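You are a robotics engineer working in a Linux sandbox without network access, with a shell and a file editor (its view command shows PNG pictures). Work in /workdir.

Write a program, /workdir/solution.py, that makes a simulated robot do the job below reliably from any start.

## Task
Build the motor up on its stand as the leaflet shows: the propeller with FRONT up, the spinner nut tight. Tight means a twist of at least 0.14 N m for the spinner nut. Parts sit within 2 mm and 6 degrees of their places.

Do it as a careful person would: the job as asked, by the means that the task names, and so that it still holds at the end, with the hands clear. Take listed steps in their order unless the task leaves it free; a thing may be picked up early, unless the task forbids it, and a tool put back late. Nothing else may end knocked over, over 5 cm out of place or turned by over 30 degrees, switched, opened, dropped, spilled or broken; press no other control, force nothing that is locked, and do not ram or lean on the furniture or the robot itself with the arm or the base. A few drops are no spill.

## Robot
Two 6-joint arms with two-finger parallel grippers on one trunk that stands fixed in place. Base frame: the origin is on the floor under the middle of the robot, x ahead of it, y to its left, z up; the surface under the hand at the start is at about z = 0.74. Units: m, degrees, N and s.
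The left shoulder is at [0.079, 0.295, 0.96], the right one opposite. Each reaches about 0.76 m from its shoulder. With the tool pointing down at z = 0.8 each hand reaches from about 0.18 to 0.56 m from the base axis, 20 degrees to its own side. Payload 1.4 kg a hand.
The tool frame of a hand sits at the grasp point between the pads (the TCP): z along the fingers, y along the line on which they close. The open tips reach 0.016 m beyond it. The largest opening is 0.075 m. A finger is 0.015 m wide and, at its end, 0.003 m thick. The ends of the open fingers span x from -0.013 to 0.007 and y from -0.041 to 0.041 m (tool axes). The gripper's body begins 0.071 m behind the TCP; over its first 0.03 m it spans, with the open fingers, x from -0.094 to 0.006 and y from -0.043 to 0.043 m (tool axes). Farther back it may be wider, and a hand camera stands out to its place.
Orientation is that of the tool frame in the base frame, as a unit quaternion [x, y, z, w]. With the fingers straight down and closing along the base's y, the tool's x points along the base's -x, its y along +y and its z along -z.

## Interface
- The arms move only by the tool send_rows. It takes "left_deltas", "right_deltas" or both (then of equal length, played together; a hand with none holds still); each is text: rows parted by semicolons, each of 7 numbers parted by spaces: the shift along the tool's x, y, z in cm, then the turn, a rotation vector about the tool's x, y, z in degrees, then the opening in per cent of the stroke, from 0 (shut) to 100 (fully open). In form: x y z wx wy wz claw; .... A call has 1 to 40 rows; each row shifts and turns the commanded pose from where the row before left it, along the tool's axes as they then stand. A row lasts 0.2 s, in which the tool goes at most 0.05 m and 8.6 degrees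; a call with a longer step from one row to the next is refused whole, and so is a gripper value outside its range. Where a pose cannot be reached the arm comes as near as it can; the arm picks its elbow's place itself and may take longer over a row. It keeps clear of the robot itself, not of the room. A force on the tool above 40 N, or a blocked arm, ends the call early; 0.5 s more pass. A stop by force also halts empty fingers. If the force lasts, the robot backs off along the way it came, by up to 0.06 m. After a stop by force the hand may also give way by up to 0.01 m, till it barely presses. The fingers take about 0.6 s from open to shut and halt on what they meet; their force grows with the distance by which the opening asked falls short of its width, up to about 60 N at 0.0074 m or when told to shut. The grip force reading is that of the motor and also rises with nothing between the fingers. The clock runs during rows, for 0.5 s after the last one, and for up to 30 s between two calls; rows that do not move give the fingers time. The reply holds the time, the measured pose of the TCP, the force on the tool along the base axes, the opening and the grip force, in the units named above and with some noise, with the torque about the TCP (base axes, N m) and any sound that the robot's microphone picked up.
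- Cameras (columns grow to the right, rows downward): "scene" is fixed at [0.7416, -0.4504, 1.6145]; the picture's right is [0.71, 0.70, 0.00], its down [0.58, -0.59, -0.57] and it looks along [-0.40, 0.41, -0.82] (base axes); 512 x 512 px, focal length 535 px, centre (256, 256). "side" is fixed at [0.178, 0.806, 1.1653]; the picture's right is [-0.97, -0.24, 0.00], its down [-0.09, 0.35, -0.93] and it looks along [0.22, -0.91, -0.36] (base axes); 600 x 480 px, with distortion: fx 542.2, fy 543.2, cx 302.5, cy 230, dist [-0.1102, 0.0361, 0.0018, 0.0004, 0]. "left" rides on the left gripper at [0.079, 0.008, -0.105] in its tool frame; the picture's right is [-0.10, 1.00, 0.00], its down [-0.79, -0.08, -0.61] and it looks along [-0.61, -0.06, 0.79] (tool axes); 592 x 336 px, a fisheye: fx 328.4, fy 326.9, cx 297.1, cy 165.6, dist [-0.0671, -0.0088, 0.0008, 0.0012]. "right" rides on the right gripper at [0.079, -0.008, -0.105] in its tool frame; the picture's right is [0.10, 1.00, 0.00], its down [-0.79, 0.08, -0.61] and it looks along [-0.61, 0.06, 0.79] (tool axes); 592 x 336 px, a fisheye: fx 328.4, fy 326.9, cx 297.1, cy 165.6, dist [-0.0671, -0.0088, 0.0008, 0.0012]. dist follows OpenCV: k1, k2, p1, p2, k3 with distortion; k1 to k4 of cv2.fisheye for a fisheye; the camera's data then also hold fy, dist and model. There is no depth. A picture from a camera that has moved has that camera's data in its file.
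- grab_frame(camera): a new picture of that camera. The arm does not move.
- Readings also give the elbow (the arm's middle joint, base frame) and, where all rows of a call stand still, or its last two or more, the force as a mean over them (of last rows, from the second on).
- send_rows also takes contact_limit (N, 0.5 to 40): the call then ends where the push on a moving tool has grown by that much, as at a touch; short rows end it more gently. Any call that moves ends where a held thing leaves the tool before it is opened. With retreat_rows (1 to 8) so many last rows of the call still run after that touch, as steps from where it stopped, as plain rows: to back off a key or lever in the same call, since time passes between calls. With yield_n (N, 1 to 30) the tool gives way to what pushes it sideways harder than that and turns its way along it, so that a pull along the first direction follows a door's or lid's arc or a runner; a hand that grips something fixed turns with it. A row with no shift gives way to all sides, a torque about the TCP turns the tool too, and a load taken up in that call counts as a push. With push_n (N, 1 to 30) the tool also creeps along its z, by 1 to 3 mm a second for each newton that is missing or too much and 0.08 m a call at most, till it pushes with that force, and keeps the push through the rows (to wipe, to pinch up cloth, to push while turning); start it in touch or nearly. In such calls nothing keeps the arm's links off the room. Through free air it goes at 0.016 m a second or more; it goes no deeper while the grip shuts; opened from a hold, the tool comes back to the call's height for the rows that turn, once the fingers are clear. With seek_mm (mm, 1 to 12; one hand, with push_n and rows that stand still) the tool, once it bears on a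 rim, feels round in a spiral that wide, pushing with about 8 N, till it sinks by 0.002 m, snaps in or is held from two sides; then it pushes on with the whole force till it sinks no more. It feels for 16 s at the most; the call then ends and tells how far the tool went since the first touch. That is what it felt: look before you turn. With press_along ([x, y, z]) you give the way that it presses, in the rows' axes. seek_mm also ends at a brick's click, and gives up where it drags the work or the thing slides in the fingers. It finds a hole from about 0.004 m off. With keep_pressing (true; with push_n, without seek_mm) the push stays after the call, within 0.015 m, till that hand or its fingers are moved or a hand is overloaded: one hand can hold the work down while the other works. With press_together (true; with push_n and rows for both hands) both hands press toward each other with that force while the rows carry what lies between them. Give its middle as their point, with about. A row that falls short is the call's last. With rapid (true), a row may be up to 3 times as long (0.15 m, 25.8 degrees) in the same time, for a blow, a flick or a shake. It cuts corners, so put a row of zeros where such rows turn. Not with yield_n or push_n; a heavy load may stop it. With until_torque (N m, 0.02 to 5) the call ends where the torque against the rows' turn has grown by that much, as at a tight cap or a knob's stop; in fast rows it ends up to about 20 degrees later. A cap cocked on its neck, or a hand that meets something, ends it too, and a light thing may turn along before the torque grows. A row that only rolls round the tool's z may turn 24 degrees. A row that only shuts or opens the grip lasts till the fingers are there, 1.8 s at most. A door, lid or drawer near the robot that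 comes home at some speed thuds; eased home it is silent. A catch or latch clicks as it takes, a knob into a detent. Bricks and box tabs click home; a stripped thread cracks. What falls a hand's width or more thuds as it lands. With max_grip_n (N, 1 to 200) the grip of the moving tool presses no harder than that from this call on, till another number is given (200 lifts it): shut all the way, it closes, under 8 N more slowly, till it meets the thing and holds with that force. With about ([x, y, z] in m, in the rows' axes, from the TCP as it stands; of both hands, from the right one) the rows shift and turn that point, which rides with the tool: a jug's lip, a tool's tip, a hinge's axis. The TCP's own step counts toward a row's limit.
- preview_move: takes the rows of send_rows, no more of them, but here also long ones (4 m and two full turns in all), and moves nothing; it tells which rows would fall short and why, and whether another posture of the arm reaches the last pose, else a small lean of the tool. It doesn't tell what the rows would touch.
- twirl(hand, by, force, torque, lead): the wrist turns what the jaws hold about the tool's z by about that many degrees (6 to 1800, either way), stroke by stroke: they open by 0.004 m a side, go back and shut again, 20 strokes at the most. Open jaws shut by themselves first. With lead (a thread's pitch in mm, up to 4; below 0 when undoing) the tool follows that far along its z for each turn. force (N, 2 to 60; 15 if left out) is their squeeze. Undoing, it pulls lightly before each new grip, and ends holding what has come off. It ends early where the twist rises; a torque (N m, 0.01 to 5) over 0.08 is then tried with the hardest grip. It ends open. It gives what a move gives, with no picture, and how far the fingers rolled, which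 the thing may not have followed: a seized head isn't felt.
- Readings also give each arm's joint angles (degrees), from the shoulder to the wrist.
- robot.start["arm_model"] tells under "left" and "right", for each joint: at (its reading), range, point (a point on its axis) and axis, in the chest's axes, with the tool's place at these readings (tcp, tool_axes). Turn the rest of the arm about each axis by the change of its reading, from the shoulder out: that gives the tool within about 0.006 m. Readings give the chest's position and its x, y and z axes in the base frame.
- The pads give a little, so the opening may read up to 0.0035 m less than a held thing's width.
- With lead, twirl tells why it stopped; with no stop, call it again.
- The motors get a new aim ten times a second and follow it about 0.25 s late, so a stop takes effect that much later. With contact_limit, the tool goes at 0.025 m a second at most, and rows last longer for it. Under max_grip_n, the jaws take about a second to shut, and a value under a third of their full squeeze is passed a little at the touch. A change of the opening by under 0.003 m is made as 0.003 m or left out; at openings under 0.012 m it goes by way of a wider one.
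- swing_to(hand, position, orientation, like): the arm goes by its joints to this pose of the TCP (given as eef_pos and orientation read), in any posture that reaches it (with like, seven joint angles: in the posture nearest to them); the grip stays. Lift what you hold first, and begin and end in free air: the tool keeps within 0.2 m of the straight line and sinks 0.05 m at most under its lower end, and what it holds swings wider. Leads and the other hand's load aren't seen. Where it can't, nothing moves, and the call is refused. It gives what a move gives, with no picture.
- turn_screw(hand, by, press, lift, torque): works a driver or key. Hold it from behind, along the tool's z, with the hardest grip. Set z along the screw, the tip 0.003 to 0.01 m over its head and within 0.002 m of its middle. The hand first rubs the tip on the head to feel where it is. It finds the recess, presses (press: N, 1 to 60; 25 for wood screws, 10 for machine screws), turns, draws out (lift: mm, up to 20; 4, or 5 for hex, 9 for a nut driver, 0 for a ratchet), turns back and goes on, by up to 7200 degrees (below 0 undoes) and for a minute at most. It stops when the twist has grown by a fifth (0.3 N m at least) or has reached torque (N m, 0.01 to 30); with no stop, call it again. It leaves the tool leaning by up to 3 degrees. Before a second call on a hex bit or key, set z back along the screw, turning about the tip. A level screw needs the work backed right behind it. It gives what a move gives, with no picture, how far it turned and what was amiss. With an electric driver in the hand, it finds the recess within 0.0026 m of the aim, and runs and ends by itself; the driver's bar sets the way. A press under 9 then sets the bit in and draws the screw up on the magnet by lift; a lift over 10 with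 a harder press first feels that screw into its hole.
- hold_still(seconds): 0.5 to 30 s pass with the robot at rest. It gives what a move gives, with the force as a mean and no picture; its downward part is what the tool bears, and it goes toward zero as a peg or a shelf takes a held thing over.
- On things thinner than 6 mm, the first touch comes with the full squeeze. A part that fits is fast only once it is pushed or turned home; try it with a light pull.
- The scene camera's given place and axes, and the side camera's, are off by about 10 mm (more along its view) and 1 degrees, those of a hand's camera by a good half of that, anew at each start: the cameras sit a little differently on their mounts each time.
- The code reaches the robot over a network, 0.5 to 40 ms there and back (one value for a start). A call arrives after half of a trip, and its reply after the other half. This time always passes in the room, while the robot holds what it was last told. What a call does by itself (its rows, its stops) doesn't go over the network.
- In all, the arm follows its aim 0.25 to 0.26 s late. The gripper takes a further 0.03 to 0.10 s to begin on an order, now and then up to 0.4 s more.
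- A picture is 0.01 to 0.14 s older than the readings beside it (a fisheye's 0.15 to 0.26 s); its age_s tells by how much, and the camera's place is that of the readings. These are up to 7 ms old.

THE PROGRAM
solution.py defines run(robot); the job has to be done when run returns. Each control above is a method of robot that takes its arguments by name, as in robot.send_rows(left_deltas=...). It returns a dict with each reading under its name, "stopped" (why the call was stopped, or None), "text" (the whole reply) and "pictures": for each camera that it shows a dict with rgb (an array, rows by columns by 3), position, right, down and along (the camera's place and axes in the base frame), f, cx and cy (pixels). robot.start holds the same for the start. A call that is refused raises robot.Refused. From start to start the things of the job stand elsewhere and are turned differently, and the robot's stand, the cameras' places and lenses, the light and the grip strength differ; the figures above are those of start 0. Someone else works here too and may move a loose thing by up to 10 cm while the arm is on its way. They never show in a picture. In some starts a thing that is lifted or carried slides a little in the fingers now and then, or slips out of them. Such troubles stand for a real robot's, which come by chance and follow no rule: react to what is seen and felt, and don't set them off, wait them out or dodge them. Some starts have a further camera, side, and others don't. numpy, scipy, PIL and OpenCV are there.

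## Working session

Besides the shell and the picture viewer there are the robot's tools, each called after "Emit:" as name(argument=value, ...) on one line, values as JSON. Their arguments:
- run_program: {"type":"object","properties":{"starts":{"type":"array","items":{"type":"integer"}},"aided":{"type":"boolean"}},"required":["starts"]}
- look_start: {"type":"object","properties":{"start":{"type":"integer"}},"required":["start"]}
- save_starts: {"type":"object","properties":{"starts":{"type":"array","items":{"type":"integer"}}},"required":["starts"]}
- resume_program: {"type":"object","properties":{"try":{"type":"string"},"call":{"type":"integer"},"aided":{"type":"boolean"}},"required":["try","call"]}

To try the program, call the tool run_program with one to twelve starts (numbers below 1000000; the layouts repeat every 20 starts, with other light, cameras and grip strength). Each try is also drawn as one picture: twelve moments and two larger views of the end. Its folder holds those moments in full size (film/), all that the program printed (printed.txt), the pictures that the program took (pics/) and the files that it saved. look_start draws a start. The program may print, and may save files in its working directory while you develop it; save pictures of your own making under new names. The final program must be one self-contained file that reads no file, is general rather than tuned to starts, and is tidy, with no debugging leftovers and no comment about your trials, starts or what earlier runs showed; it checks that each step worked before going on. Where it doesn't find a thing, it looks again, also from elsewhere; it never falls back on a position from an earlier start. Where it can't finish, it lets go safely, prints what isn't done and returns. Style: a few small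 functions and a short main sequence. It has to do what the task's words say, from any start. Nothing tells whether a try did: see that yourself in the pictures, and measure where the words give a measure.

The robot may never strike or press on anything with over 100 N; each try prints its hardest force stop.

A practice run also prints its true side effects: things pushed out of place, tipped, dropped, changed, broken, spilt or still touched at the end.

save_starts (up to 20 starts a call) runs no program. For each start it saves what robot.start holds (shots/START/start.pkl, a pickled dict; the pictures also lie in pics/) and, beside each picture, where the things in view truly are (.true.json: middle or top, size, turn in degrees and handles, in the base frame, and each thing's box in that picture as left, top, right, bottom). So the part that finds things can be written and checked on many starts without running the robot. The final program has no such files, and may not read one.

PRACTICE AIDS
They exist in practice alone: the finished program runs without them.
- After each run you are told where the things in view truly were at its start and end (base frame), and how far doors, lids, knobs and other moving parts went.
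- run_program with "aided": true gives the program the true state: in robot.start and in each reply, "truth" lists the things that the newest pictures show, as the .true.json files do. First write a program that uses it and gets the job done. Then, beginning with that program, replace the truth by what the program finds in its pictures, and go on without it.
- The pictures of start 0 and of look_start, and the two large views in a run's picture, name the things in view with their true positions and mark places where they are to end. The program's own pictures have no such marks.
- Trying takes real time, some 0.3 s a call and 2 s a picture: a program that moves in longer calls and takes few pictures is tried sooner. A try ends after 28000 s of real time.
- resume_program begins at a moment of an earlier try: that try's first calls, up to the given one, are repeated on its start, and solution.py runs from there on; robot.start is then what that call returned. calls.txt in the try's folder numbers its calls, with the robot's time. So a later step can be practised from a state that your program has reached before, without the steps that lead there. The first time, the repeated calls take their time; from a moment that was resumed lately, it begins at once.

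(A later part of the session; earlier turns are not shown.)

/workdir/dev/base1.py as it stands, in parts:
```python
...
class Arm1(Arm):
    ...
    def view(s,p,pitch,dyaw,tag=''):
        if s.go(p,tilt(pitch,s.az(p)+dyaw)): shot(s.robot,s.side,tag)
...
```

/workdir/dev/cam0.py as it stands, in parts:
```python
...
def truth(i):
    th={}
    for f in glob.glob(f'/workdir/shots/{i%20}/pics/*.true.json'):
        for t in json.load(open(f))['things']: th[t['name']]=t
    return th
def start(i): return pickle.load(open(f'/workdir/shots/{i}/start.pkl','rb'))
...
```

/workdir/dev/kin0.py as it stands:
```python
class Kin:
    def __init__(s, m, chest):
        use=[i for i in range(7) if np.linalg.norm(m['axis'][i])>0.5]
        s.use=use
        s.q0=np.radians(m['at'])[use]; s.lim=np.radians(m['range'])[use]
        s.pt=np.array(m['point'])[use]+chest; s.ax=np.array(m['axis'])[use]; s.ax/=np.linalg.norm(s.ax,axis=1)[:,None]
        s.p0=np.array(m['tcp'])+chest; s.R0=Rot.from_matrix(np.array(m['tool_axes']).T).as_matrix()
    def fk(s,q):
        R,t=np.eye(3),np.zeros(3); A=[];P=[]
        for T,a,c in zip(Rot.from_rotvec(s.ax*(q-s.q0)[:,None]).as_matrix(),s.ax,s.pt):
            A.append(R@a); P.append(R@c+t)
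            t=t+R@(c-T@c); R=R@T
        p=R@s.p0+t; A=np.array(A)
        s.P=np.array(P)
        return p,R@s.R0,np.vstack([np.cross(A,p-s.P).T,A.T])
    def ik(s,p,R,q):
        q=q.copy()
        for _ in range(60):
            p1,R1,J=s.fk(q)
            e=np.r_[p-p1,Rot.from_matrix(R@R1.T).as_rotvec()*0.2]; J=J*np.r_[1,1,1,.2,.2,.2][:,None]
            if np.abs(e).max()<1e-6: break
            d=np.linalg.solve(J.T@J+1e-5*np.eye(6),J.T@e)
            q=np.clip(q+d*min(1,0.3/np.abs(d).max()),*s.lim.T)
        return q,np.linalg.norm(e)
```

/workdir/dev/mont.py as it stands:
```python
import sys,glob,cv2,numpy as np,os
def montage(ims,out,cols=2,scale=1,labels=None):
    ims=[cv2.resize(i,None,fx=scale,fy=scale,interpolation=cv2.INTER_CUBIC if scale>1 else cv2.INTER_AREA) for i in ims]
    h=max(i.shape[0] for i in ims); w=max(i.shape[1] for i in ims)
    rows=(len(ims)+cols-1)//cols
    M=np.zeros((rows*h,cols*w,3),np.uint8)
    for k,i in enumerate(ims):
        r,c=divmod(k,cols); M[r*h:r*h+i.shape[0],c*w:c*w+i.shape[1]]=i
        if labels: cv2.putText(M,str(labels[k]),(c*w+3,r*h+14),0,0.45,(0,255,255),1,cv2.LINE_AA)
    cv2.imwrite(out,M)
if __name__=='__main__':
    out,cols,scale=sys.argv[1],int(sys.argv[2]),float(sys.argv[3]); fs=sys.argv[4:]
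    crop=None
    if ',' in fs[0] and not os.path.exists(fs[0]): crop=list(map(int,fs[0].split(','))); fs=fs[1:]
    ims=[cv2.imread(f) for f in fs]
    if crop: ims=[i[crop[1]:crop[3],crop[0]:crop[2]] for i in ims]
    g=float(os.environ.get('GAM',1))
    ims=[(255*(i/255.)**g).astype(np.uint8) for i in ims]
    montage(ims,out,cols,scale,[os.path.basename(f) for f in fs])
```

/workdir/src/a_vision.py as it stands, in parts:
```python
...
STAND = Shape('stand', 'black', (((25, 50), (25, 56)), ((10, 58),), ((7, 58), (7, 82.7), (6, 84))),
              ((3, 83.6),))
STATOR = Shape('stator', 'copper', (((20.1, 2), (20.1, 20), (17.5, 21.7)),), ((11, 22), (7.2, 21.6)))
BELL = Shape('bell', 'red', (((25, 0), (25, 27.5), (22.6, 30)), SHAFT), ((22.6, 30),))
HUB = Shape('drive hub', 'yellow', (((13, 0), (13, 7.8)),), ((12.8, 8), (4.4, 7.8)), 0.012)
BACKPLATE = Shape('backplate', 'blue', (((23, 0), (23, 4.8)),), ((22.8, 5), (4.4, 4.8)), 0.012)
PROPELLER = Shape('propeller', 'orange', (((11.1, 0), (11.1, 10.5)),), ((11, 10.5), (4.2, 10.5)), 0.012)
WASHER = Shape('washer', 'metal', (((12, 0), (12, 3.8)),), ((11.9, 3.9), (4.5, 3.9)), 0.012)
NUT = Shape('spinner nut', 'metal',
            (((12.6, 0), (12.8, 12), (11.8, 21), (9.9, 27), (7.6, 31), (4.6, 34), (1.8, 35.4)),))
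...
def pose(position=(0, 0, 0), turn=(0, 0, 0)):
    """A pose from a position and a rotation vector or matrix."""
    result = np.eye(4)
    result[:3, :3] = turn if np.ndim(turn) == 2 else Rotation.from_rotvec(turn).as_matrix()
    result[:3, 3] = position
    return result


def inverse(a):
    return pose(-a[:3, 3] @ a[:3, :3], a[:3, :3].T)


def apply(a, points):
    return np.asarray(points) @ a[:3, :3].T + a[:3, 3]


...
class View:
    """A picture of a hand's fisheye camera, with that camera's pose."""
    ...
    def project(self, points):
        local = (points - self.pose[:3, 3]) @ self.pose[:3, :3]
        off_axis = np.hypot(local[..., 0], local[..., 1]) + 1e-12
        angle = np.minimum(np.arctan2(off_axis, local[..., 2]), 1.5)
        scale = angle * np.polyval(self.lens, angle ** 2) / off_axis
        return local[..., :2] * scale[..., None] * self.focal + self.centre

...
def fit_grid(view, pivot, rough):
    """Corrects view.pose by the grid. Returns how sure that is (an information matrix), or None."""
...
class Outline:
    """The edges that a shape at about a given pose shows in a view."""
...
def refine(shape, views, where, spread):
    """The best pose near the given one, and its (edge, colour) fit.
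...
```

View /workdir/view/a.png

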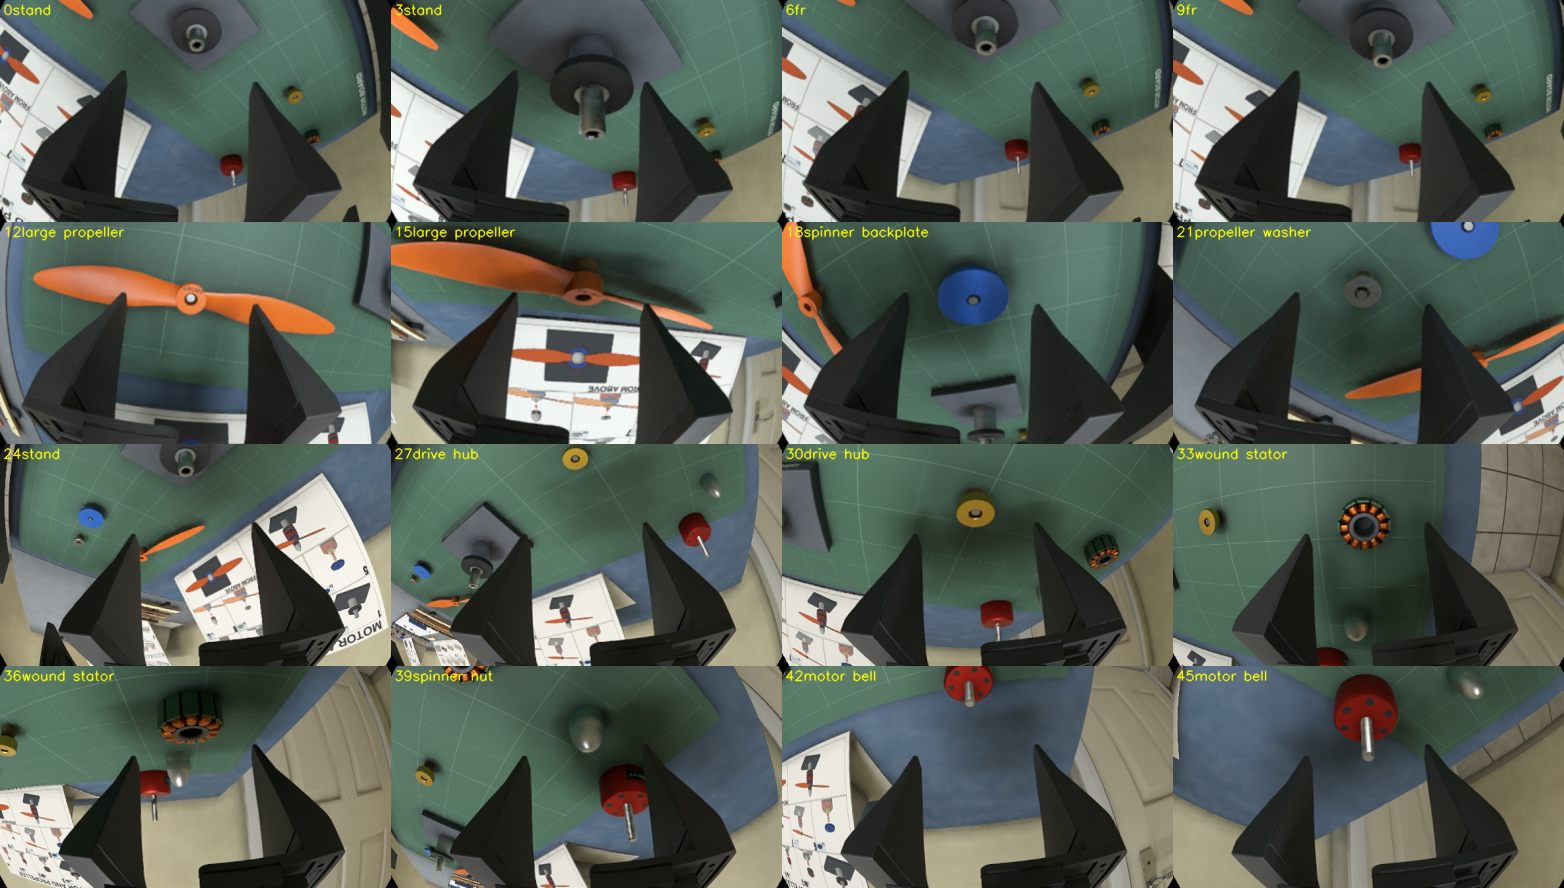

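```bash
cd /workdir/dev && cat > dbg.py <<'EOF'
import sys; sys.path.insert(0,'/workdir/src')
import numpy as np, cv2
from mont import montage
import a_vision as V
def draw(view, items, size=None, scale=5, about=None):
    """crop with outlines"""
    shape,where=items[0]
    c=view.project(V.apply(where,V.UP*shape.height/2) if about is None else about)
    if size is None:
        size=int(max(20,1.9*shape.radius/np.linalg.norm(view.pose[:3,3]-where[:3,3])*330)); scale=150/size
    A=np.float32([[scale,0,(size-c[0])*scale],[0,scale,(size-c[1])*scale]])
    n=int(2*size*scale)
    im=cv2.warpAffine((255*(view.rgb[...,::-1]/255)**.75).astype(np.uint8),A,(n,n),flags=cv2.INTER_CUBIC)
    for k,(shape,where) in enumerate(items):
        o=V.Outline(shape,view,where)
        for p in view.project(o.points):
            q=A@np.r_[p,1]; cv2.circle(im,(int(q[0]*16),int(q[1]*16)),12,[(0,255,255),(255,0,255),(255,255,0)][k%3],-1,cv2.LINE_AA,4)
    return im[::-1,::-1].copy()
EOF
cat > t2.py <<'EOF'
import sys,time; sys.path.insert(0,'/workdir/src')
from cam0 import start,truth,Kin
from a_vision import *
from dbg import draw,montage
np.set_printoptions(precision=2,suppress=True,linewidth=170)
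import pickle
v4=pickle.load(open('v4.pkl','rb')); sp=pickle.load(open('startposes.pkl','rb'))
mount={h:M for h,_,M in sp[4]}
b=np.array([.358,-.015,.752])
S={'stand':STAND,'fr':STAND,'large propeller':PROPELLER,'spinner backplate':BACKPLATE,'propeller washer':WASHER,'drive hub':HUB,'wound stator':STATOR,'spinner nut':NUT,'motor bell':BELL}
ims=[];lab=[]
T=truth(4)
for i,x in enumerate(v4):
    v=View(x['pic']); v.pose=pose(x['p']-b,x['R']); tool=v.pose@inverse(mount[x['side']]); v.grippers=[(tool,.075)]
    P0=v.pose
    I=fit_grid(v,tool[:3,3],False)
    sh=S[x['tag']]
    for t in x['move']['truth']: T[t['name']]=t
    c=np.array(T['motor stand' if sh is STAND else x['tag']]['centre'])-b; c[2]=sh.rest
    t0=time.time()
    w,fit=refine(sh,[v],pose(c+[.002,-.002,0]),(3,0,0))
    print(i,x['tag'],I is not None,getattr(v,'stats',0),(w[:3,3]-c)*1000,fit,'%.2f'%(time.time()-t0))
    ims.append(draw(v,[(sh,w)])); lab.append(str(i))
montage(ims,'../view/a.png',8,0.66,lab)
EOF
OMP_NUM_THREADS=1 python3 t2.py
```

```text
0 stand True (2385, np.float64(0.94), array([1432,  812])) [ 0.08 -0.05  0.  ] [0.79 0.7 ] 0.41
1 stand True (2363, np.float64(0.92), array([1222,  956])) [0.32 0.26 0.  ] [0.82 0.65] 0.36
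2 stand True (2105, np.float64(0.86), array([1117,  697])) [0.1  0.18 0.  ] [0.77 0.67] 0.36
3 stand True (2301, np.float64(0.86), array([1156,  834])) [0.05 0.12 0.  ] [0.8  0.68] 0.39
4 stand True (1431, np.float64(0.88), array([717, 546])) [-0.18  0.03  0.  ] [0.74 0.63] 0.38
5 stand True (2418, np.float64(0.92), array([1351,  862])) [0.01 0.24 0.  ] [0.82 0.67] 0.39
6 fr True (2326, np.float64(0.91), array([1290,  823])) [0.  0.2 0. ] [0.78 0.66] 0.32
7 fr True (2459, np.float64(0.9), array([1389,  822])) [0.12 0.19 0.  ] [0.84 0.67] 0.37
8 fr True (2433, np.float64(0.9), array([1392,  801])) [0.12 0.21 0.  ] [0.82 0.67] 0.37
9 fr True (2349, np.float64(0.9), array([1310,  811])) [0.03 0.23 0.  ] [0.77 0.67] 0.31
10 fr True (2395, np.float64(0.92), array([1391,  815])) [0.15 0.26 0.  ] [0.8  0.67] 0.38
11 fr True (2449, np.float64(0.9), array([1368,  831])) [0.11 0.15 0.  ] [0.81 0.67] 0.44
12 large propeller True (2146, np.float64(0.9), array([953, 981])) [0.29 0.5  0.  ] [0.64 0.66] 0.28
13 large propeller True (1959, np.float64(0.86), array([908, 769])) [0.28 0.02 0.  ] [0.61 0.67] 0.24
14 large propeller True (1914, np.float64(0.81), array([961, 589])) [0.26 0.33 0.  ] [0.66 0.67] 0.23
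15 large propeller True (1042, np.float64(0.87), array([463, 448])) [ 1.13 -0.01  0.  ] [0.66 0.76] 0.23
16 spinner backplate True (3835, np.float64(0.88), array([1810, 1555])) [0.23 0.28 0.  ] [0.92 0.98] 0.39
17 spinner backplate True (2777, np.float64(0.82), array([1243, 1048])) [-0.01  0.2   0.  ] [0.84 1.  ] 0.40
18 spinner backplate True (2358, np.float64(0.78), array([1226,  624])) [0.16 0.01 0.  ] [0.81 1.  ] 0.41
19 spinner backplate True (1698, np.float64(0.86), array([794, 663])) [-0.18  0.04  0.  ] [0.69 0.76] 0.41
20 propeller washer True (3091, np.float64(0.89), array([1348, 1408])) [0.18 0.31 0.  ] [1.05 0.99] 0.22
21 propeller washer True (2767, np.float64(0.86), array([1279, 1104])) [0.29 0.5  0.  ] [0.63 0.75] 0.24
22 propeller washer True (3015, np.float64(0.84), array([1540,  990])) [0.3  0.09 0.  ] [0.81 1.  ] 0.23
23 propeller washer True (1706, np.float64(0.89), array([802, 710])) [-0.03  0.3   0.  ] [0.83 0.82] 0.24
24 stand True (2414, np.float64(0.96), array([1304, 1004])) [0.23 0.38 0.  ] [0.84 0.68] 0.30
25 stand True (1810, np.float64(0.9), array([882, 749])) [-0.05  0.26  0.  ] [0.84 0.55] 0.52
26 stand True (2487, np.float64(0.96), array([1291, 1099])) [0.32 0.48 0.  ] [0.82 0.64] 0.26
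27 drive hub True (3737, np.float64(0.93), array([1873, 1616])) [0.11 0.34 0.  ] [1. 1.] 0.28
28 drive hub True (4702, np.float64(0.88), array([2109, 2045])) [0.09 0.21 0.  ] [1.02 1.  ] 0.32
29 drive hub True (2993, np.float64(0.87), array([1543, 1072])) [0.25 0.24 0.  ] [0.9  0.88] 0.30
30 drive hub True (3643, np.float64(0.81), array([1551, 1397])) [-0.07  0.28  0.  ] [0.94 0.91] 0.29
31 drive hub True (2518, np.float64(0.9), array([1148, 1109])) [0.2 0.1 0. ] [0.97 0.7 ] 0.29
32 wound stator True (2193, np.float64(0.95), array([1035, 1050])) [-0.51  0.07  0.  ] [0.53 0.51] 0.33
33 wound stator True (2924, np.float64(0.86), array([1107, 1403])) [-0.43  0.22  0.  ] [0.57 0.55] 0.38
34 wound stator True (3702, np.float64(0.82), array([1624, 1418])) [-0.13  0.26  0.  ] [0.61 0.48] 0.37
35 wound stator True (2347, np.float64(0.89), array([1025, 1069])) [-0.15  0.12  0.  ] [0.65 0.47] 0.36
36 wound stator True (1879, np.float64(0.88), array([840, 817])) [-0.41 -0.04  0.  ] [0.55 0.27] 0.41
37 spinner nut True (1438, np.float64(0.95), array([684, 680])) [-1.48  0.21  0.  ] [0.49 0.36] 0.21
38 spinner nut True (2477, np.float64(0.9), array([ 987, 1245])) [-0.3   0.44  0.  ] [0.7  0.28] 0.23
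39 spinner nut True (2950, np.float64(0.81), array([1186, 1195])) [-0.14  0.52  0.  ] [0.63 0.29] 0.24
40 spinner nut True (1677, np.float64(0.89), array([688, 809])) [ 0.1  -0.02  0.  ] [0.74 0.53] 0.24
41 spinner nut True (1853, np.float64(0.85), array([832, 739])) [-3.46  0.    0.  ] [0.56 0.43] 0.23
42 motor bell True (623, np.float64(0.88), array([318, 231])) [0.66 0.65 0.  ] [0.84 0.81] 0.41
43 motor bell True (1158, np.float64(0.85), array([522, 461])) [0.22 0.56 0.  ] [0.88 0.74] 0.57
44 motor bell True (2010, np.float64(0.76), array([746, 789])) [0.27 0.71 0.  ] [0.86 0.4 ] 0.56
45 motor bell True (753, np.float64(0.91), array([296, 386])) [0.23 0.45 0.  ] [0.84 0.82] 0.48
46 motor bell True (1052, np.float64(0.82), array([447, 420])) [0.37 0.4  0.  ] [0.81 0.54] 0.52
```

View /workdir/view/a.png

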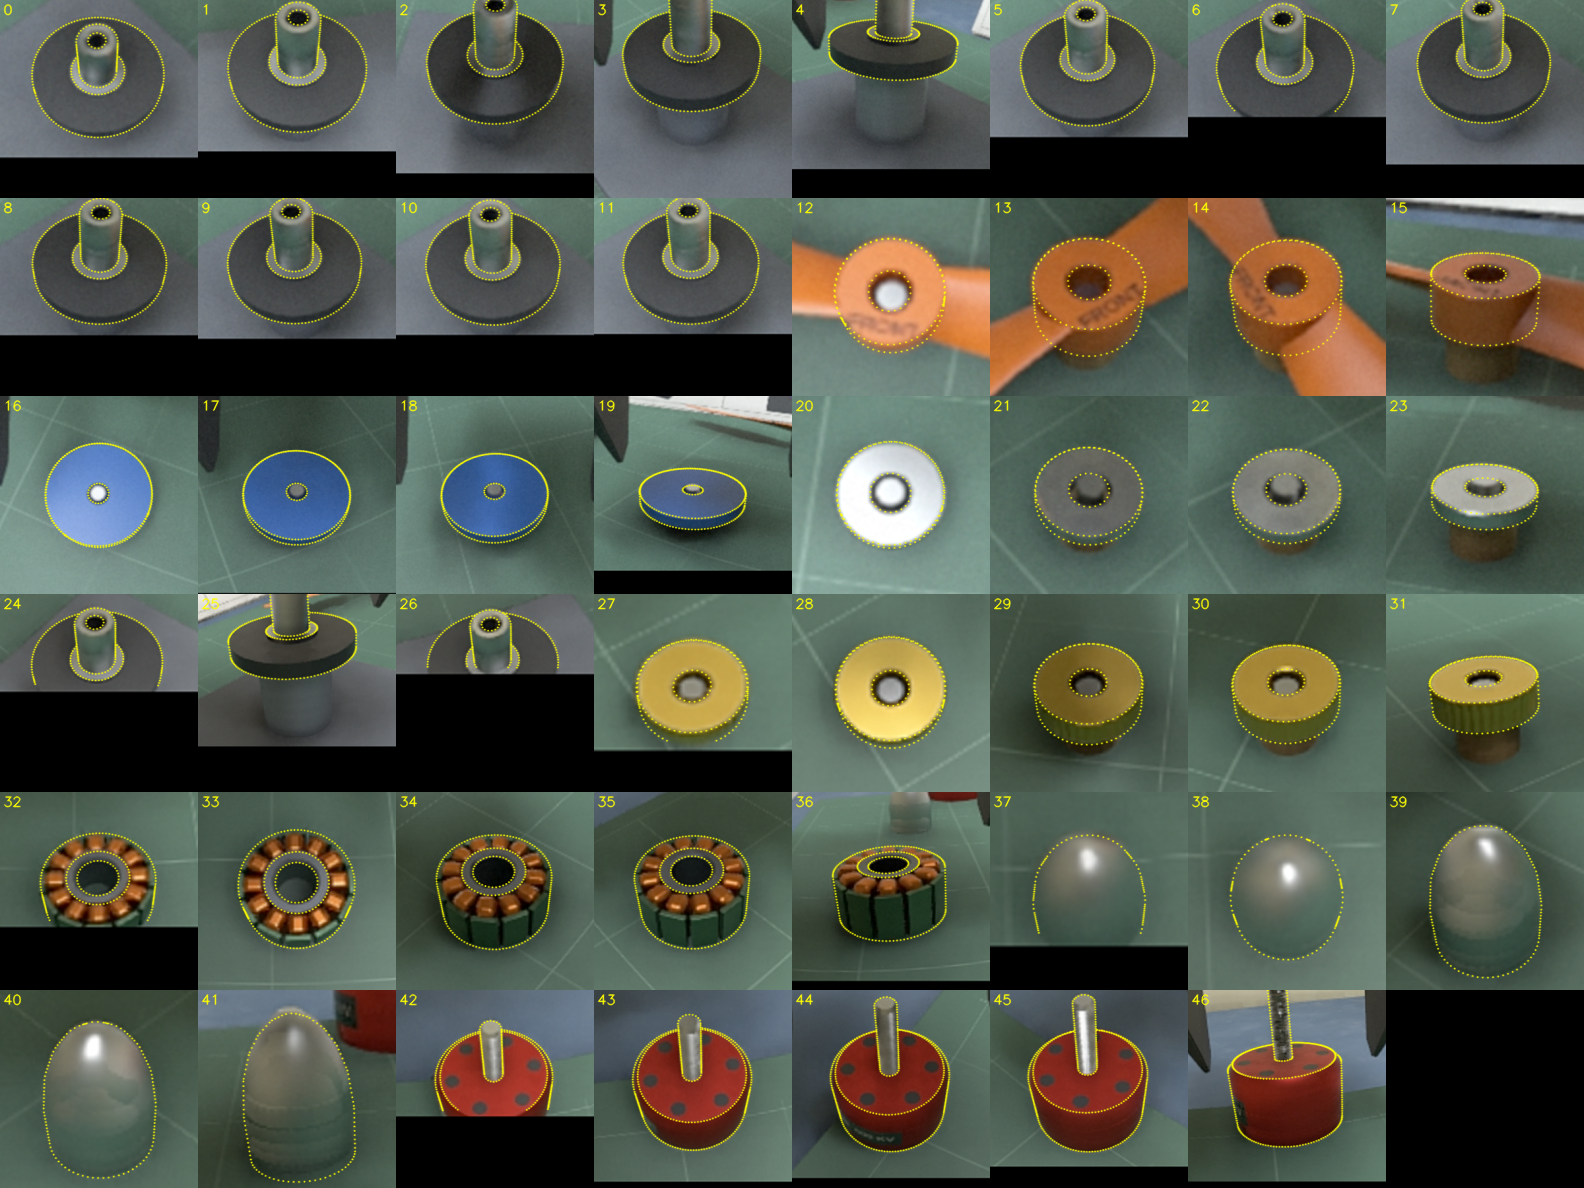

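```bash
cd /workdir && cut -c1-200 runs/006_start4/printed.txt | head -70; ls runs/005_start4; cut -c1-200 runs/005_start4/printed.txt | head -120
```

```text
left t 2.0 cmd [0.42 0.1  0.88] err mm [-4.5  0.6  2.2] deg [-0.31  0.84  0.66] F [-6.0, 3.0, -0.6] None []
every row is in reach
left hand would fall short: row 1 (row 1: the arm can't take that pose from this posture; short by 0.168 m and 0.0 degrees; no clear posture reaches the last pose from here)
   dither t 4.7 [-0.8  0.5 -1.7] [-0.11  0.15 -0.13] [-1.4, 1.3, -0.7] None
dz -0.020 n 20 {} t 9.2 [ 2.1 -1.   8. ] [-0.41 -0.49 -0.04] [2.1, -1.6, 2.6] None
   dither t 12.0 [-0.3  1.   0.4] [-0.14  0.18  0.12] [-1.5, 0.6, 0.2] None
dz 0.020 n 20 {} t 16.5 [-2.3  1.7 -9. ] [0.35 1.12 0.03] [-0.8, -0.9, -1.8] None
   dither t 19.2 [ 0.2  0.7 -0.6] [-0.03  0.01 -0.11] [-0.1, -0.7, -0.6] None
dz -0.040 n 2 {} t 20.2 [ 2.1 -1.4  5.3] [-0.39 -0.5  -0.15] [1.3, -1.5, 3.0] None
   dither t 22.9 [-0.4  0.3 -1.3] [-0.2   0.17 -0.26] [-0.7, 0.4, -1.3] None
dz 0.040 n 2 {} t 23.8 [-1.9  1.4 -7.9] [ 0.22  0.9  -0.23] [-0.1, 0.2, -1.8] None
   dither t 26.5 [-0.5  0.7 -0.6] [-0.14  0.04 -0.12] [-1.1, 0.6, -1.3] None
dz -0.020 n 5 {} t 28.1 [ 1.8 -1.   7.2] [-0.44 -0.6  -0.03] [0.7, -0.5, 1.2] None
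dz 0.000 n 1 {} t 28.8 [ 1.7 -1.   7.1] [-0.44 -0.6  -0.03] [0.3, 0.1, 2.0] None
dz 0.000 n 1 {} t 29.5 [ 1.7 -1.   7. ] [-0.44 -0.6  -0.03] [0.1, -0.3, 1.6] None
dz 0.020 n 5 {} t 31.0 [-2.9  1.8 -8.1] [ 0.45  0.98 -0.05] [0.1, 0.3, -1.8] None
dz 0.000 n 1 {} t 31.8 [-2.8  1.8 -8.1] [ 0.45  0.98 -0.05] [0.2, 0.2, -1.3] None
dz 0.000 n 1 {} t 32.5 [-2.8  1.7 -8. ] [ 0.45  0.98 -0.05] [-0.4, -0.5, -1.5] None
   dither t 35.3 [-0.3  0.4 -0.6] [-0.25  0.07 -0.14] [-1.5, 1.9, -1.8] None
dz -0.020 n 5 {} t 36.8 [ 1.3 -0.7  6.2] [-0.41 -0.49 -0.04] [0.2, -0.3, 2.0] None
dz -0.020 n 5 {} t 38.3 [ 2.2 -0.5  7. ] [-0.41 -0.49 -0.04] [0.6, -0.3, 1.9] None
dz -0.020 n 5 {} t 39.9 [ 3.5 -1.4  5.9] [-0.55 -0.57 -0.05] [0.0, 0.1, 1.7] None
dz -0.020 n 5 {} t 41.4 [ 2.7 -1.5  7.1] [-0.5  -0.47 -0.17] [-0.6, -0.2, 1.9] None
   dither t 44.2 [ 0.5  1.  -0.1] [-0.17 -0.07 -0.12] [1.7, -0.4, -1.3] None
dz -0.050 n 20 {'contact_limit': 8} t 48.6 [ 3.9 -1.8 19.7] [-0.75 -0.89 -0.08] [-1.2, 1.0, 2.8] stopped in row 19 (left hand): the force on the tool changed by as much as was asked; the commanded pos
t: 48.6
left_eef_pos: [0.4239, 0.0982, 0.7697]
left_orientation: [0.247, 0.951, -0.048, 0.177]
left_wrist_force: [-1.2, 1.0, 2.8]
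left_ft_torque: [-0.09, 0.03, -0.03]
left_gripper_width: 0.075
left_finger_force: 0.2
left_joint angles: [28.9, 36.6, 0.0, 107.2, 15.0, 89.7, -0.2]
left_elbow: [0.215, 0.2141, 1.172]
right_eef_pos: [0.2696, -0.049, 0.9775]
right_orientation: [-0.003, 1.0, 0.0, 0.003]
right_wrist_force: [-0.6, 0.6, 0.7]
right_ft_torque: [0.0, 0.05, -0.02]
right_gripper_width: 0.075
right_finger_force: 0.0
right_joint angles: [44.9, 18.5, 0.0, 83.5, 77.7, 90.3, 44.6]
right_elbow: [0.1329, -0.227, 1.2098]
left joints allow a turn about the tool's z of: [120.0, -120.0]
chest position: [-0.0, 0.0001, 0.9601]
chest axes: [[1.0, 0.0, 0.0001], [0.0, 1.0, 0.0], [-0.0001, 0.0, 1.0]]
stopped in row 19 (left hand): the force on the tool changed by as much as was asked; the commanded pose now lies on the row's line, as far along as the tool got
dz 0.000 n 2 {} t 49.5 [ 4.  -1.8 19.7] [-0.75 -0.89 -0.08] [-0.4, 0.0, 1.6] None
dz -0.003 n 2 {} t 50.4 [ 4.  -1.7 22.6] [-0.75 -0.89 -0.08] [-1.3, 0.3, 3.3] None
dz -0.003 n 2 {} t 51.4 [ 3.9 -1.7 25.3] [-0.75 -0.89 -0.08] [-1.0, 1.1, 3.6] None
dz -0.003 n 2 {} t 52.3 [ 3.9 -1.7 28.2] [-0.75 -0.89 -0.08] [-0.9, -0.4, 4.7] None
dz -0.003 n 2 {} t 53.2 [ 3.8 -1.6 30.6] [-0.75 -0.89 -0.08] [-4.7, 2.7, 6.4] None
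dz 0.000 n 2 {} t 54.1 [ 3.9 -1.5 30.7] [-0.75 -0.89 -0.08] [-3.2, 1.1, 6.8] None
dz 0.000 n 2 {} t 55.1 [ 3.9 -1.5 30.6] [-0.75 -0.89 -0.08] [-2.9, 1.2, 7.0] None
dz 0.030 n 4 {} t 56.4 [-1.   1.4  9.9] [-0.19  0.29 -0.15] [-0.6, 0.5, -2.3] None
   dither t 59.1 [ 2.6 -0.5 16.6] [-0.53 -0.58 -0.16] [0.5, 1.3, -0.6] None
dz -0.015 n 3 {} t 60.2 [ 6.  -2.3 25.1] [-0.81 -1.11 -0.07] [0.5, 0.5, 1.8] None
dz 0.000 n 15 {'push_n': 8} t 63.8 [ 6.7 -2.5 15.2] [-0.4  -0.15 -0.29] [-7.1, 4.2, 10.0] None
t: 63.8
left_eef_pos: [0.4267, 0.0975, 0.7682]
left_orientation: [0.249, 0.952, -0.047, 0.17]
left_wrist_force: [-7.1, 4.2, 10.0]
left_mean force: [-6.27, 4.05, 7.66]
left_ft_torque: [-0.23, 0.14, -0.12]
left_gripper_width: 0.0748
left_finger_force: 0.0
left_joint angles: [28.8, 37.8, 0.0, 105.3, 16.7, 89.6, -0.3]
left_elbow: [0.2188, 0.2119, 1.1689]
right_eef_pos: [0.2696, -0.049, 0.9775]
right_orientation: [-0.003, 1.0, 0.0, 0.003]
right_wrist_force: [-0.2, -0.1, 0.2]
calls.txt
film
film.png
pics
printed.txt
solution.py
right t 3.2 cmd [ 0.3  -0.35  0.95] err mm [-1.1 -2.4  1.9] deg [-0.33 -0.1  -0.14] F [-1.4, 1.1, 1.1] None []
left t 5.1 cmd [0.42 0.1  0.88] err mm [-6.1  3.3  0.8] deg [-0.09  0.54  0.35] F [-4.3, 2.4, 0.0] None []
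6.1 [-6.3  3.   0.8]
7.1 [-6.2  2.9  0.9]
8.1 [-6.1  2.9  0.9]
9.1 [-6.1  2.8  0.9]
10.1 [-6.   2.8  1. ]
none 16.6 [-1.15 -0.07  1.1  -0.28  0.08 -0.03] [2.37 0.55 2.49 0.21 0.37 0.12]
fast2.5 37.0 [-0.95  0.65 -0.94  0.04  0.27 -0.04] [0.29 0.48 0.52 0.05 0.12 0.13]
fast3.5 63.1 [-0.52 -0.16 -1.54  0.06  0.22  0.09] [0.59 0.76 0.48 0.11 0.13 0.11]
fast2 97.6 [-1.06  0.37 -1.34  0.07  0.22  0.16] [0.63 0.2  0.61 0.07 0.09 0.13]
slow 126.5 [-0.99 -0.25 -1.44  0.14  0.23  0.05] [0.85 0.57 1.27 0.06 0.16 0.16]
slowlong 177.9 [-1.3  -0.   -2.11  0.2   0.29  0.16] [0.9  0.28 1.12 0.09 0.13 0.12]
descents
left t 178.8 cmd [0.4214 0.1033 0.9313] err mm [ -2.3823  -1.1865 -11.9217] deg [0.81 1.25 0.34] F [0.1, 0.3, -2.6] None []
left t 186.5 cmd [0.4148 0.1036 0.9318] err mm [ 0.8126  0.6786 -7.8855] deg [0.78 1.03 0.24] F [0.1, 0.7, -1.0] None []
left t 194.2 cmd [0.4179 0.1023 0.9315] err mm [ 0.8478  0.0755 -6.3583] deg [0.74 0.9  0.22] F [2.4, -1.2, -1.8] None []
left t 201.9 cmd [0.4212 0.1001 0.9322] err mm [ 0.6235 -0.3137 -2.4869] deg [0.63 0.82 0.1 ] F [-0.5, 0.8, -2.0] None []
left t 209.6 cmd [0.4171 0.0993 0.9281] err mm [-0.2542 -0.5484 -3.3715] deg [0.68 1.03 0.09] F [0.2, 0.0, -2.9] None []
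left t 217.3 cmd [0.4224 0.1002 0.9288] err mm [ 0.0046 -2.5589 -0.5302] deg [0.64 0.93 0.2 ] F [-1.8, 0.6, -2.7] None []
left t 225.0 cmd [0.4169 0.099  0.93  ] err mm [ 2.8276 -1.0712 -1.8326] deg [0.71 1.14 0.08] F [-3.0, 2.0, -2.6] None []
[[ 1.92 -1.69  8.78 -0.1  -0.41  0.4 ]
 [ 3.11 -1.72  9.11 -0.1  -0.55  0.16]
 [ 3.55 -2.32 11.04 -0.1  -0.55  0.16]
 [ 3.42 -1.81 12.21 -0.07 -0.44  0.15]
 [ 3.95 -2.65 14.93 -0.18 -0.41  0.13]
 [ 4.   -4.16 16.07 -0.12 -0.55  0.27]
 [ 6.13 -3.57 18.27 -0.21 -0.52  0.14]]
left t 232.7 cmd [0.4214 0.1033 0.9313] err mm [ 1.7177 -4.0865  2.0783] deg [0.67 1.06 0.23] F [-1.6, -1.0, -3.1] None []
left t 236.3 cmd [0.4148 0.1036 0.9318] err mm [ 3.9126 -1.4214  3.1145] deg [0.78 1.03 0.24] F [-1.6, 0.4, -2.3] None []
left t 240.0 cmd [0.4179 0.1023 0.9315] err mm [ 3.0478 -2.5245  4.7417] deg [0.63 0.82 0.1 ] F [-3.7, 2.0, -2.4] None []
left t 243.7 cmd [0.4212 0.1001 0.9322] err mm [ 3.9235 -2.6137  6.0131] deg [0.54 0.49 0.11] F [-1.6, 1.6, -1.7] None []
left t 247.3 cmd [0.4171 0.0993 0.9281] err mm [ 4.0458 -1.7484  2.4285] deg [0.71 1.14 0.08] F [0.3, 0.2, -2.0] None []
left t 251.0 cmd [0.4224 0.1002 0.9288] err mm [ 3.7046 -4.0589  7.4698] deg [0.27 0.42 0.16] F [-2.6, -0.4, -2.0] None []
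left t 254.7 cmd [0.4169 0.099  0.93  ] err mm [ 5.3276 -1.3712  2.1674] deg [0.71 1.14 0.08] F [-1.0, 0.6, -2.3] None []
[[ 5.92 -4.69 18.08 -0.12 -0.55  0.27]
 [ 6.21 -3.32 17.41 -0.07 -0.44  0.15]
 [ 6.25 -3.62 18.14 -0.1  -0.55  0.16]
 [ 6.32 -3.11 18.91 -0.12 -0.55  0.27]
 [ 6.05 -3.85 18.73 -0.21 -0.52  0.14]
 [ 5.9  -4.96 19.17 -0.09 -0.44  0.26]
 [ 7.33 -3.87 19.77 -0.18 -0.41  0.13]]
```

```bash
cd /workdir && python3 -c "
import pickle
s=pickle.load(open('shots/4/start.pkl','rb'))
import json
for h in ('left','right'): print(s['arm_model'][h])
print({k:v for k,v in s.items() if k not in ('pictures','arm_model','text')})
"
```

```text
{'at': [10.07, 4.96, 0.0, 100.06, 74.92, 89.49, 10.1], 'range': [[-148.0, 173.0], [-88.0, 118.0], [0.0, 0.0], [2.0, 175.0], [-88.0, 88.0], [2.0, 178.0], [-118.0, 118.0]], 'point': [[0.06, 0.3, -0.0409], [0.0797, 0.2965, 0.0], [0.0797, 0.2965, 0.0], [0.1022, 0.2925, 0.263], [0.3505, 0.2484, 0.2575], [0.3894, 0.2415, 0.1835], [0.3505, 0.2481, 0.1482]], 'axis': [[0.0, 0.0, -1.0], [0.1749, 0.9846, 0.0], [0.0, 0.0, 0.0], [0.1749, 0.9846, 0.0], [0.1749, 0.9846, 0.0], [0.9846, -0.1749, 0.0011], [0.0004, 0.0089, 1.0]], 'slides': [False, False, False, False, False, False, False], 'tcp': [0.3065, 0.2469, 0.0172], 'tool_axes': [[-1.0, -0.0004, 0.0004], [-0.0004, 1.0, -0.0089], [-0.0004, -0.0089, -1.0]]}
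{'at': [44.85, 18.46, 0.0, 83.55, 77.72, 90.3, 44.58], 'range': [[-148.0, 173.0], [-88.0, 118.0], [0.0, 0.0], [2.0, 175.0], [-88.0, 88.0], [2.0, 178.0], [-118.0, 118.0]], 'point': [[0.06, -0.3, -0.0409], [0.0742, -0.2859, 0.0], [0.0742, -0.2859, 0.0], [0.1334, -0.2269, 0.2504], [0.3122, -0.0491, 0.2581], [0.3404, -0.021, 0.1843], [0.3127, -0.0489, 0.1488]], 'axis': [[0.0, 0.0, 1.0], [-0.7053, 0.709, 0.0], [0.0, 0.0, 0.0], [-0.7053, 0.709, 0.0], [-0.7053, 0.709, 0.0], [-0.7089, -0.7052, -0.0048], [0.0071, -0.0003, -1.0]], 'slides': [False, False, False, False, False, False, False], 'tcp': [0.2696, -0.0491, 0.0175], 'tool_axes': [[-1.0, -0.0047, -0.0071], [-0.0047, 1.0, -0.0004], [0.0071, -0.0003, -1.0]]}
{'stopped': None, 't': 0.0, 'left_eef_pos': [0.3064, 0.247, 0.9773], 'left_orientation': [0.0, 1.0, -0.004, 0.0], 'left_wrist_force': [0.3, 0.8, -0.7], 'left_ft_torque': [-0.01, 0.04, 0.04], 'left_gripper_width': 0.075, 'left_finger_force': 0.1, 'left_joint angles': [10.1, 5.0, 0.0, 100.1, 74.9, 89.5, 10.1], 'left_elbow': [0.1023, 0.293, 1.2232], 'right_eef_pos': [0.2695, -0.0489, 0.9775], 'right_orientation': [-0.003, 1.0, 0.0, 0.003], 'right_wrist_force': [0.3, 0.0, -0.6], 'right_ft_torque': [-0.01, -0.03, 0.03], 'right_gripper_width': 0.075, 'right_finger_force': 0.0, 'right_joint angles': [44.9, 18.5, 0.0, 83.5, 77.7, 90.3, 44.6], 'right_elbow': [0.134, -0.227, 1.21], 'chest position': [0.0001, 0.0001, 0.9601], 'chest axes': [[1.0, 0.0004, 0.0], [-0.0004, 1.0, 0.0], [0.0, 0.0, 1.0]]}
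```

```bash
cd /workdir && sed -n '/^def run/,$p' runs/005_start4/solution.py; tail -22 runs/005_start5/printed.txt | cut -c1-160; grep -n "" runs/005_start4/calls.txt | sed -n '48,62p' | cut -c1-420; tail -5 runs/006_start4/printed.txt
```

```text
def run(robot):
    L,R=Arm1(robot,'left'),Arm1(robot,'right')
    A=L; p0=np.array([0.42,0.1,0.88]); R.go([0.3,-0.35,0.95],tilt(10,0)); R0=tilt(20,A.az(p0))
    A.go(p0,R0,still=0)
    for i in range(5):
        A.r=robot.hold_still(seconds=0.5); print(A.r['t'],(A.pos()-p0)*1000)
    d=np.radians([.3,-.8,.57,-.46,.38,.42])
    rng=np.random.default_rng(1); T=rng.normal(0,0.004,(7,3))
    for name,amps in (('none',[]),('fast2.5',np.linspace(2.5,0.8,10)),('fast3.5',np.linspace(3.5,0.8,14)),('fast2',np.linspace(2,0.8,20)),('slow',np.linspace(1.8,0.8,8)),('slowlong',np.linspace(1.6,0.6,16))):
        E=[]
        for t in T:
            q=A.K.ik(p0+t,R0.as_matrix(),A.K.q0)[0]
            qs=[q]+[q+d*a*(-1)**i for i,a in enumerate(amps) for _ in range(2 if name[0]=='s' else 1)]+[q]
            qsend(A,qs); E.append(np.r_[(A.pos()-p0-t)*1000,(A.rot()*R0.inv()).as_rotvec(degrees=True)])
        print(name,A.r['t'],np.mean(E,0).round(2),np.std(E,0).round(2))
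    print('descents')
    for sp in (0.001,0.003):
      E=[];F=[]
      for t in T:
        A.go(p0+t+[0,0,0.05],R0,still=0)
        qs=[A.K.ik(p0+t+[0,0,z],R0.as_matrix(),A.K.q0)[0] for z in np.arange(0.03,-1e-5,-sp)]
        qsend(A,qs); E.append(np.r_[(A.pos()-p0-t)*1000,(A.rot()*R0.inv()).as_rotvec(degrees=True)])
      print(np.array(E).round(2))
left t 225.3 cmd [0.4169 0.099  0.93  ] err mm [ 3.9276 -0.0712 -0.6326] deg [ 0.78  0.89 -0.02] F [0.0, -0.3, -3.3] None []
[[ 1.92 -2.09  9.18 -0.04 -0.69  0.27]
 [ 2.71 -1.52  9.31  0.06 -0.48  0.04]
 [ 3.55 -1.62 11.54  0.01 -0.58  0.15]
 [ 4.22 -2.01 13.71  0.03 -0.59  0.04]
 [ 5.15 -1.85 14.33  0.08 -0.48 -0.07]
 [ 5.8  -3.76 16.37  0.01 -0.58  0.15]
 [ 6.23 -2.07 17.27  0.08 -0.48 -0.07]]
left t 232.9 cmd [0.4214 0.1033 0.9313] err mm [ 2.8177 -3.7865  2.8783] deg [0.73 0.79 0.09] F [0.5, -0.2, -2.9] None []
left t 236.6 cmd [0.4148 0.1036 0.9318] err mm [ 5.4126 -2.3214  2.6145] deg [0.76 0.9  0.09] F [0.7, 1.0, -2.5] None []
left t 240.3 cmd [0.4179 0.1023 0.9315] err mm [ 4.2478 -2.0245  4.6417] deg [0.56 0.58 0.05] F [-1.2, 1.1, -1.8] None []
left t 244.0 cmd [0.4212 0.1001 0.9322] err mm [ 4.1235 -1.5137  6.8131] deg [0.51 0.36 0.06] F [-0.5, -0.4, -1.9] None []
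left t 247.7 cmd [0.4171 0.0993 0.9281] err mm [ 5.8458 -0.4484  1.0285] deg [ 0.98  1.19 -0.02] F [-1.2, 0.9, -2.5] None []
left t 251.3 cmd [0.4224 0.1002 0.9288] err mm [ 4.6046 -2.3589  7.9698] deg [0.48 0.25 0.07] F [-2.9, 1.5, -2.6] None []
left t 255.0 cmd [0.4169 0.099  0.93  ] err mm [ 5.2276 -0.8712  1.6674] deg [ 0.95  1.08 -0.01] F [0.4, 0.1, -3.5] None []
[[ 6.32 -4.79 18.68 -0.04 -0.69  0.27]
 [ 6.61 -3.32 17.41  0.03 -0.59  0.04]
 [ 6.75 -3.52 19.04  0.03 -0.59  0.04]
 [ 6.92 -4.41 18.71  0.02 -0.72 -0.09]
 [ 7.05 -2.55 18.23  0.08 -0.48 -0.07]
 [ 7.   -4.26 20.17  0.01 -0.58  0.15]
 [ 7.93 -2.97 19.37  0.04 -0.61 -0.1 ]]
48:48 170.6 s send_rows
49:49 177.9 s send_rows
50:50 178.8 s send_rows
51:51 185.6 s send_rows
52:52 186.5 s send_rows
53:53 193.3 s send_rows
54:54 194.2 s send_rows
55:55 201.0 s send_rows
56:56 201.9 s send_rows
57:57 208.7 s send_rows
58:58 209.6 s send_rows
59:59 216.4 s send_rows
60:60 217.3 s send_rows
61:61 224.1 s send_rows
62:62 225.0 s send_rows
chest position: [-0.0001, 0.0001, 0.9601]
chest axes: [[1.0, 0.0, 0.0002], [0.0, 1.0, 0.0], [-0.0002, 0.0, 1.0]]
dz 0.000 n 2 {} t 64.7 [ 6.7 -2.5 15.2] [-0.4  -0.15 -0.29] [-5.4, 3.6, 9.8] None
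dz 0.030 n 4 {} t 66.0 [  4.5  -1.6 -11.3] [ 0.04  0.72 -0.13] [0.3, 0.2, -2.9] None
   dither t 68.8 [ 8.7 -3.9 -2.6] [-0.47 -0.36 -0.17] [-2.4, 0.9, -0.1] None
```

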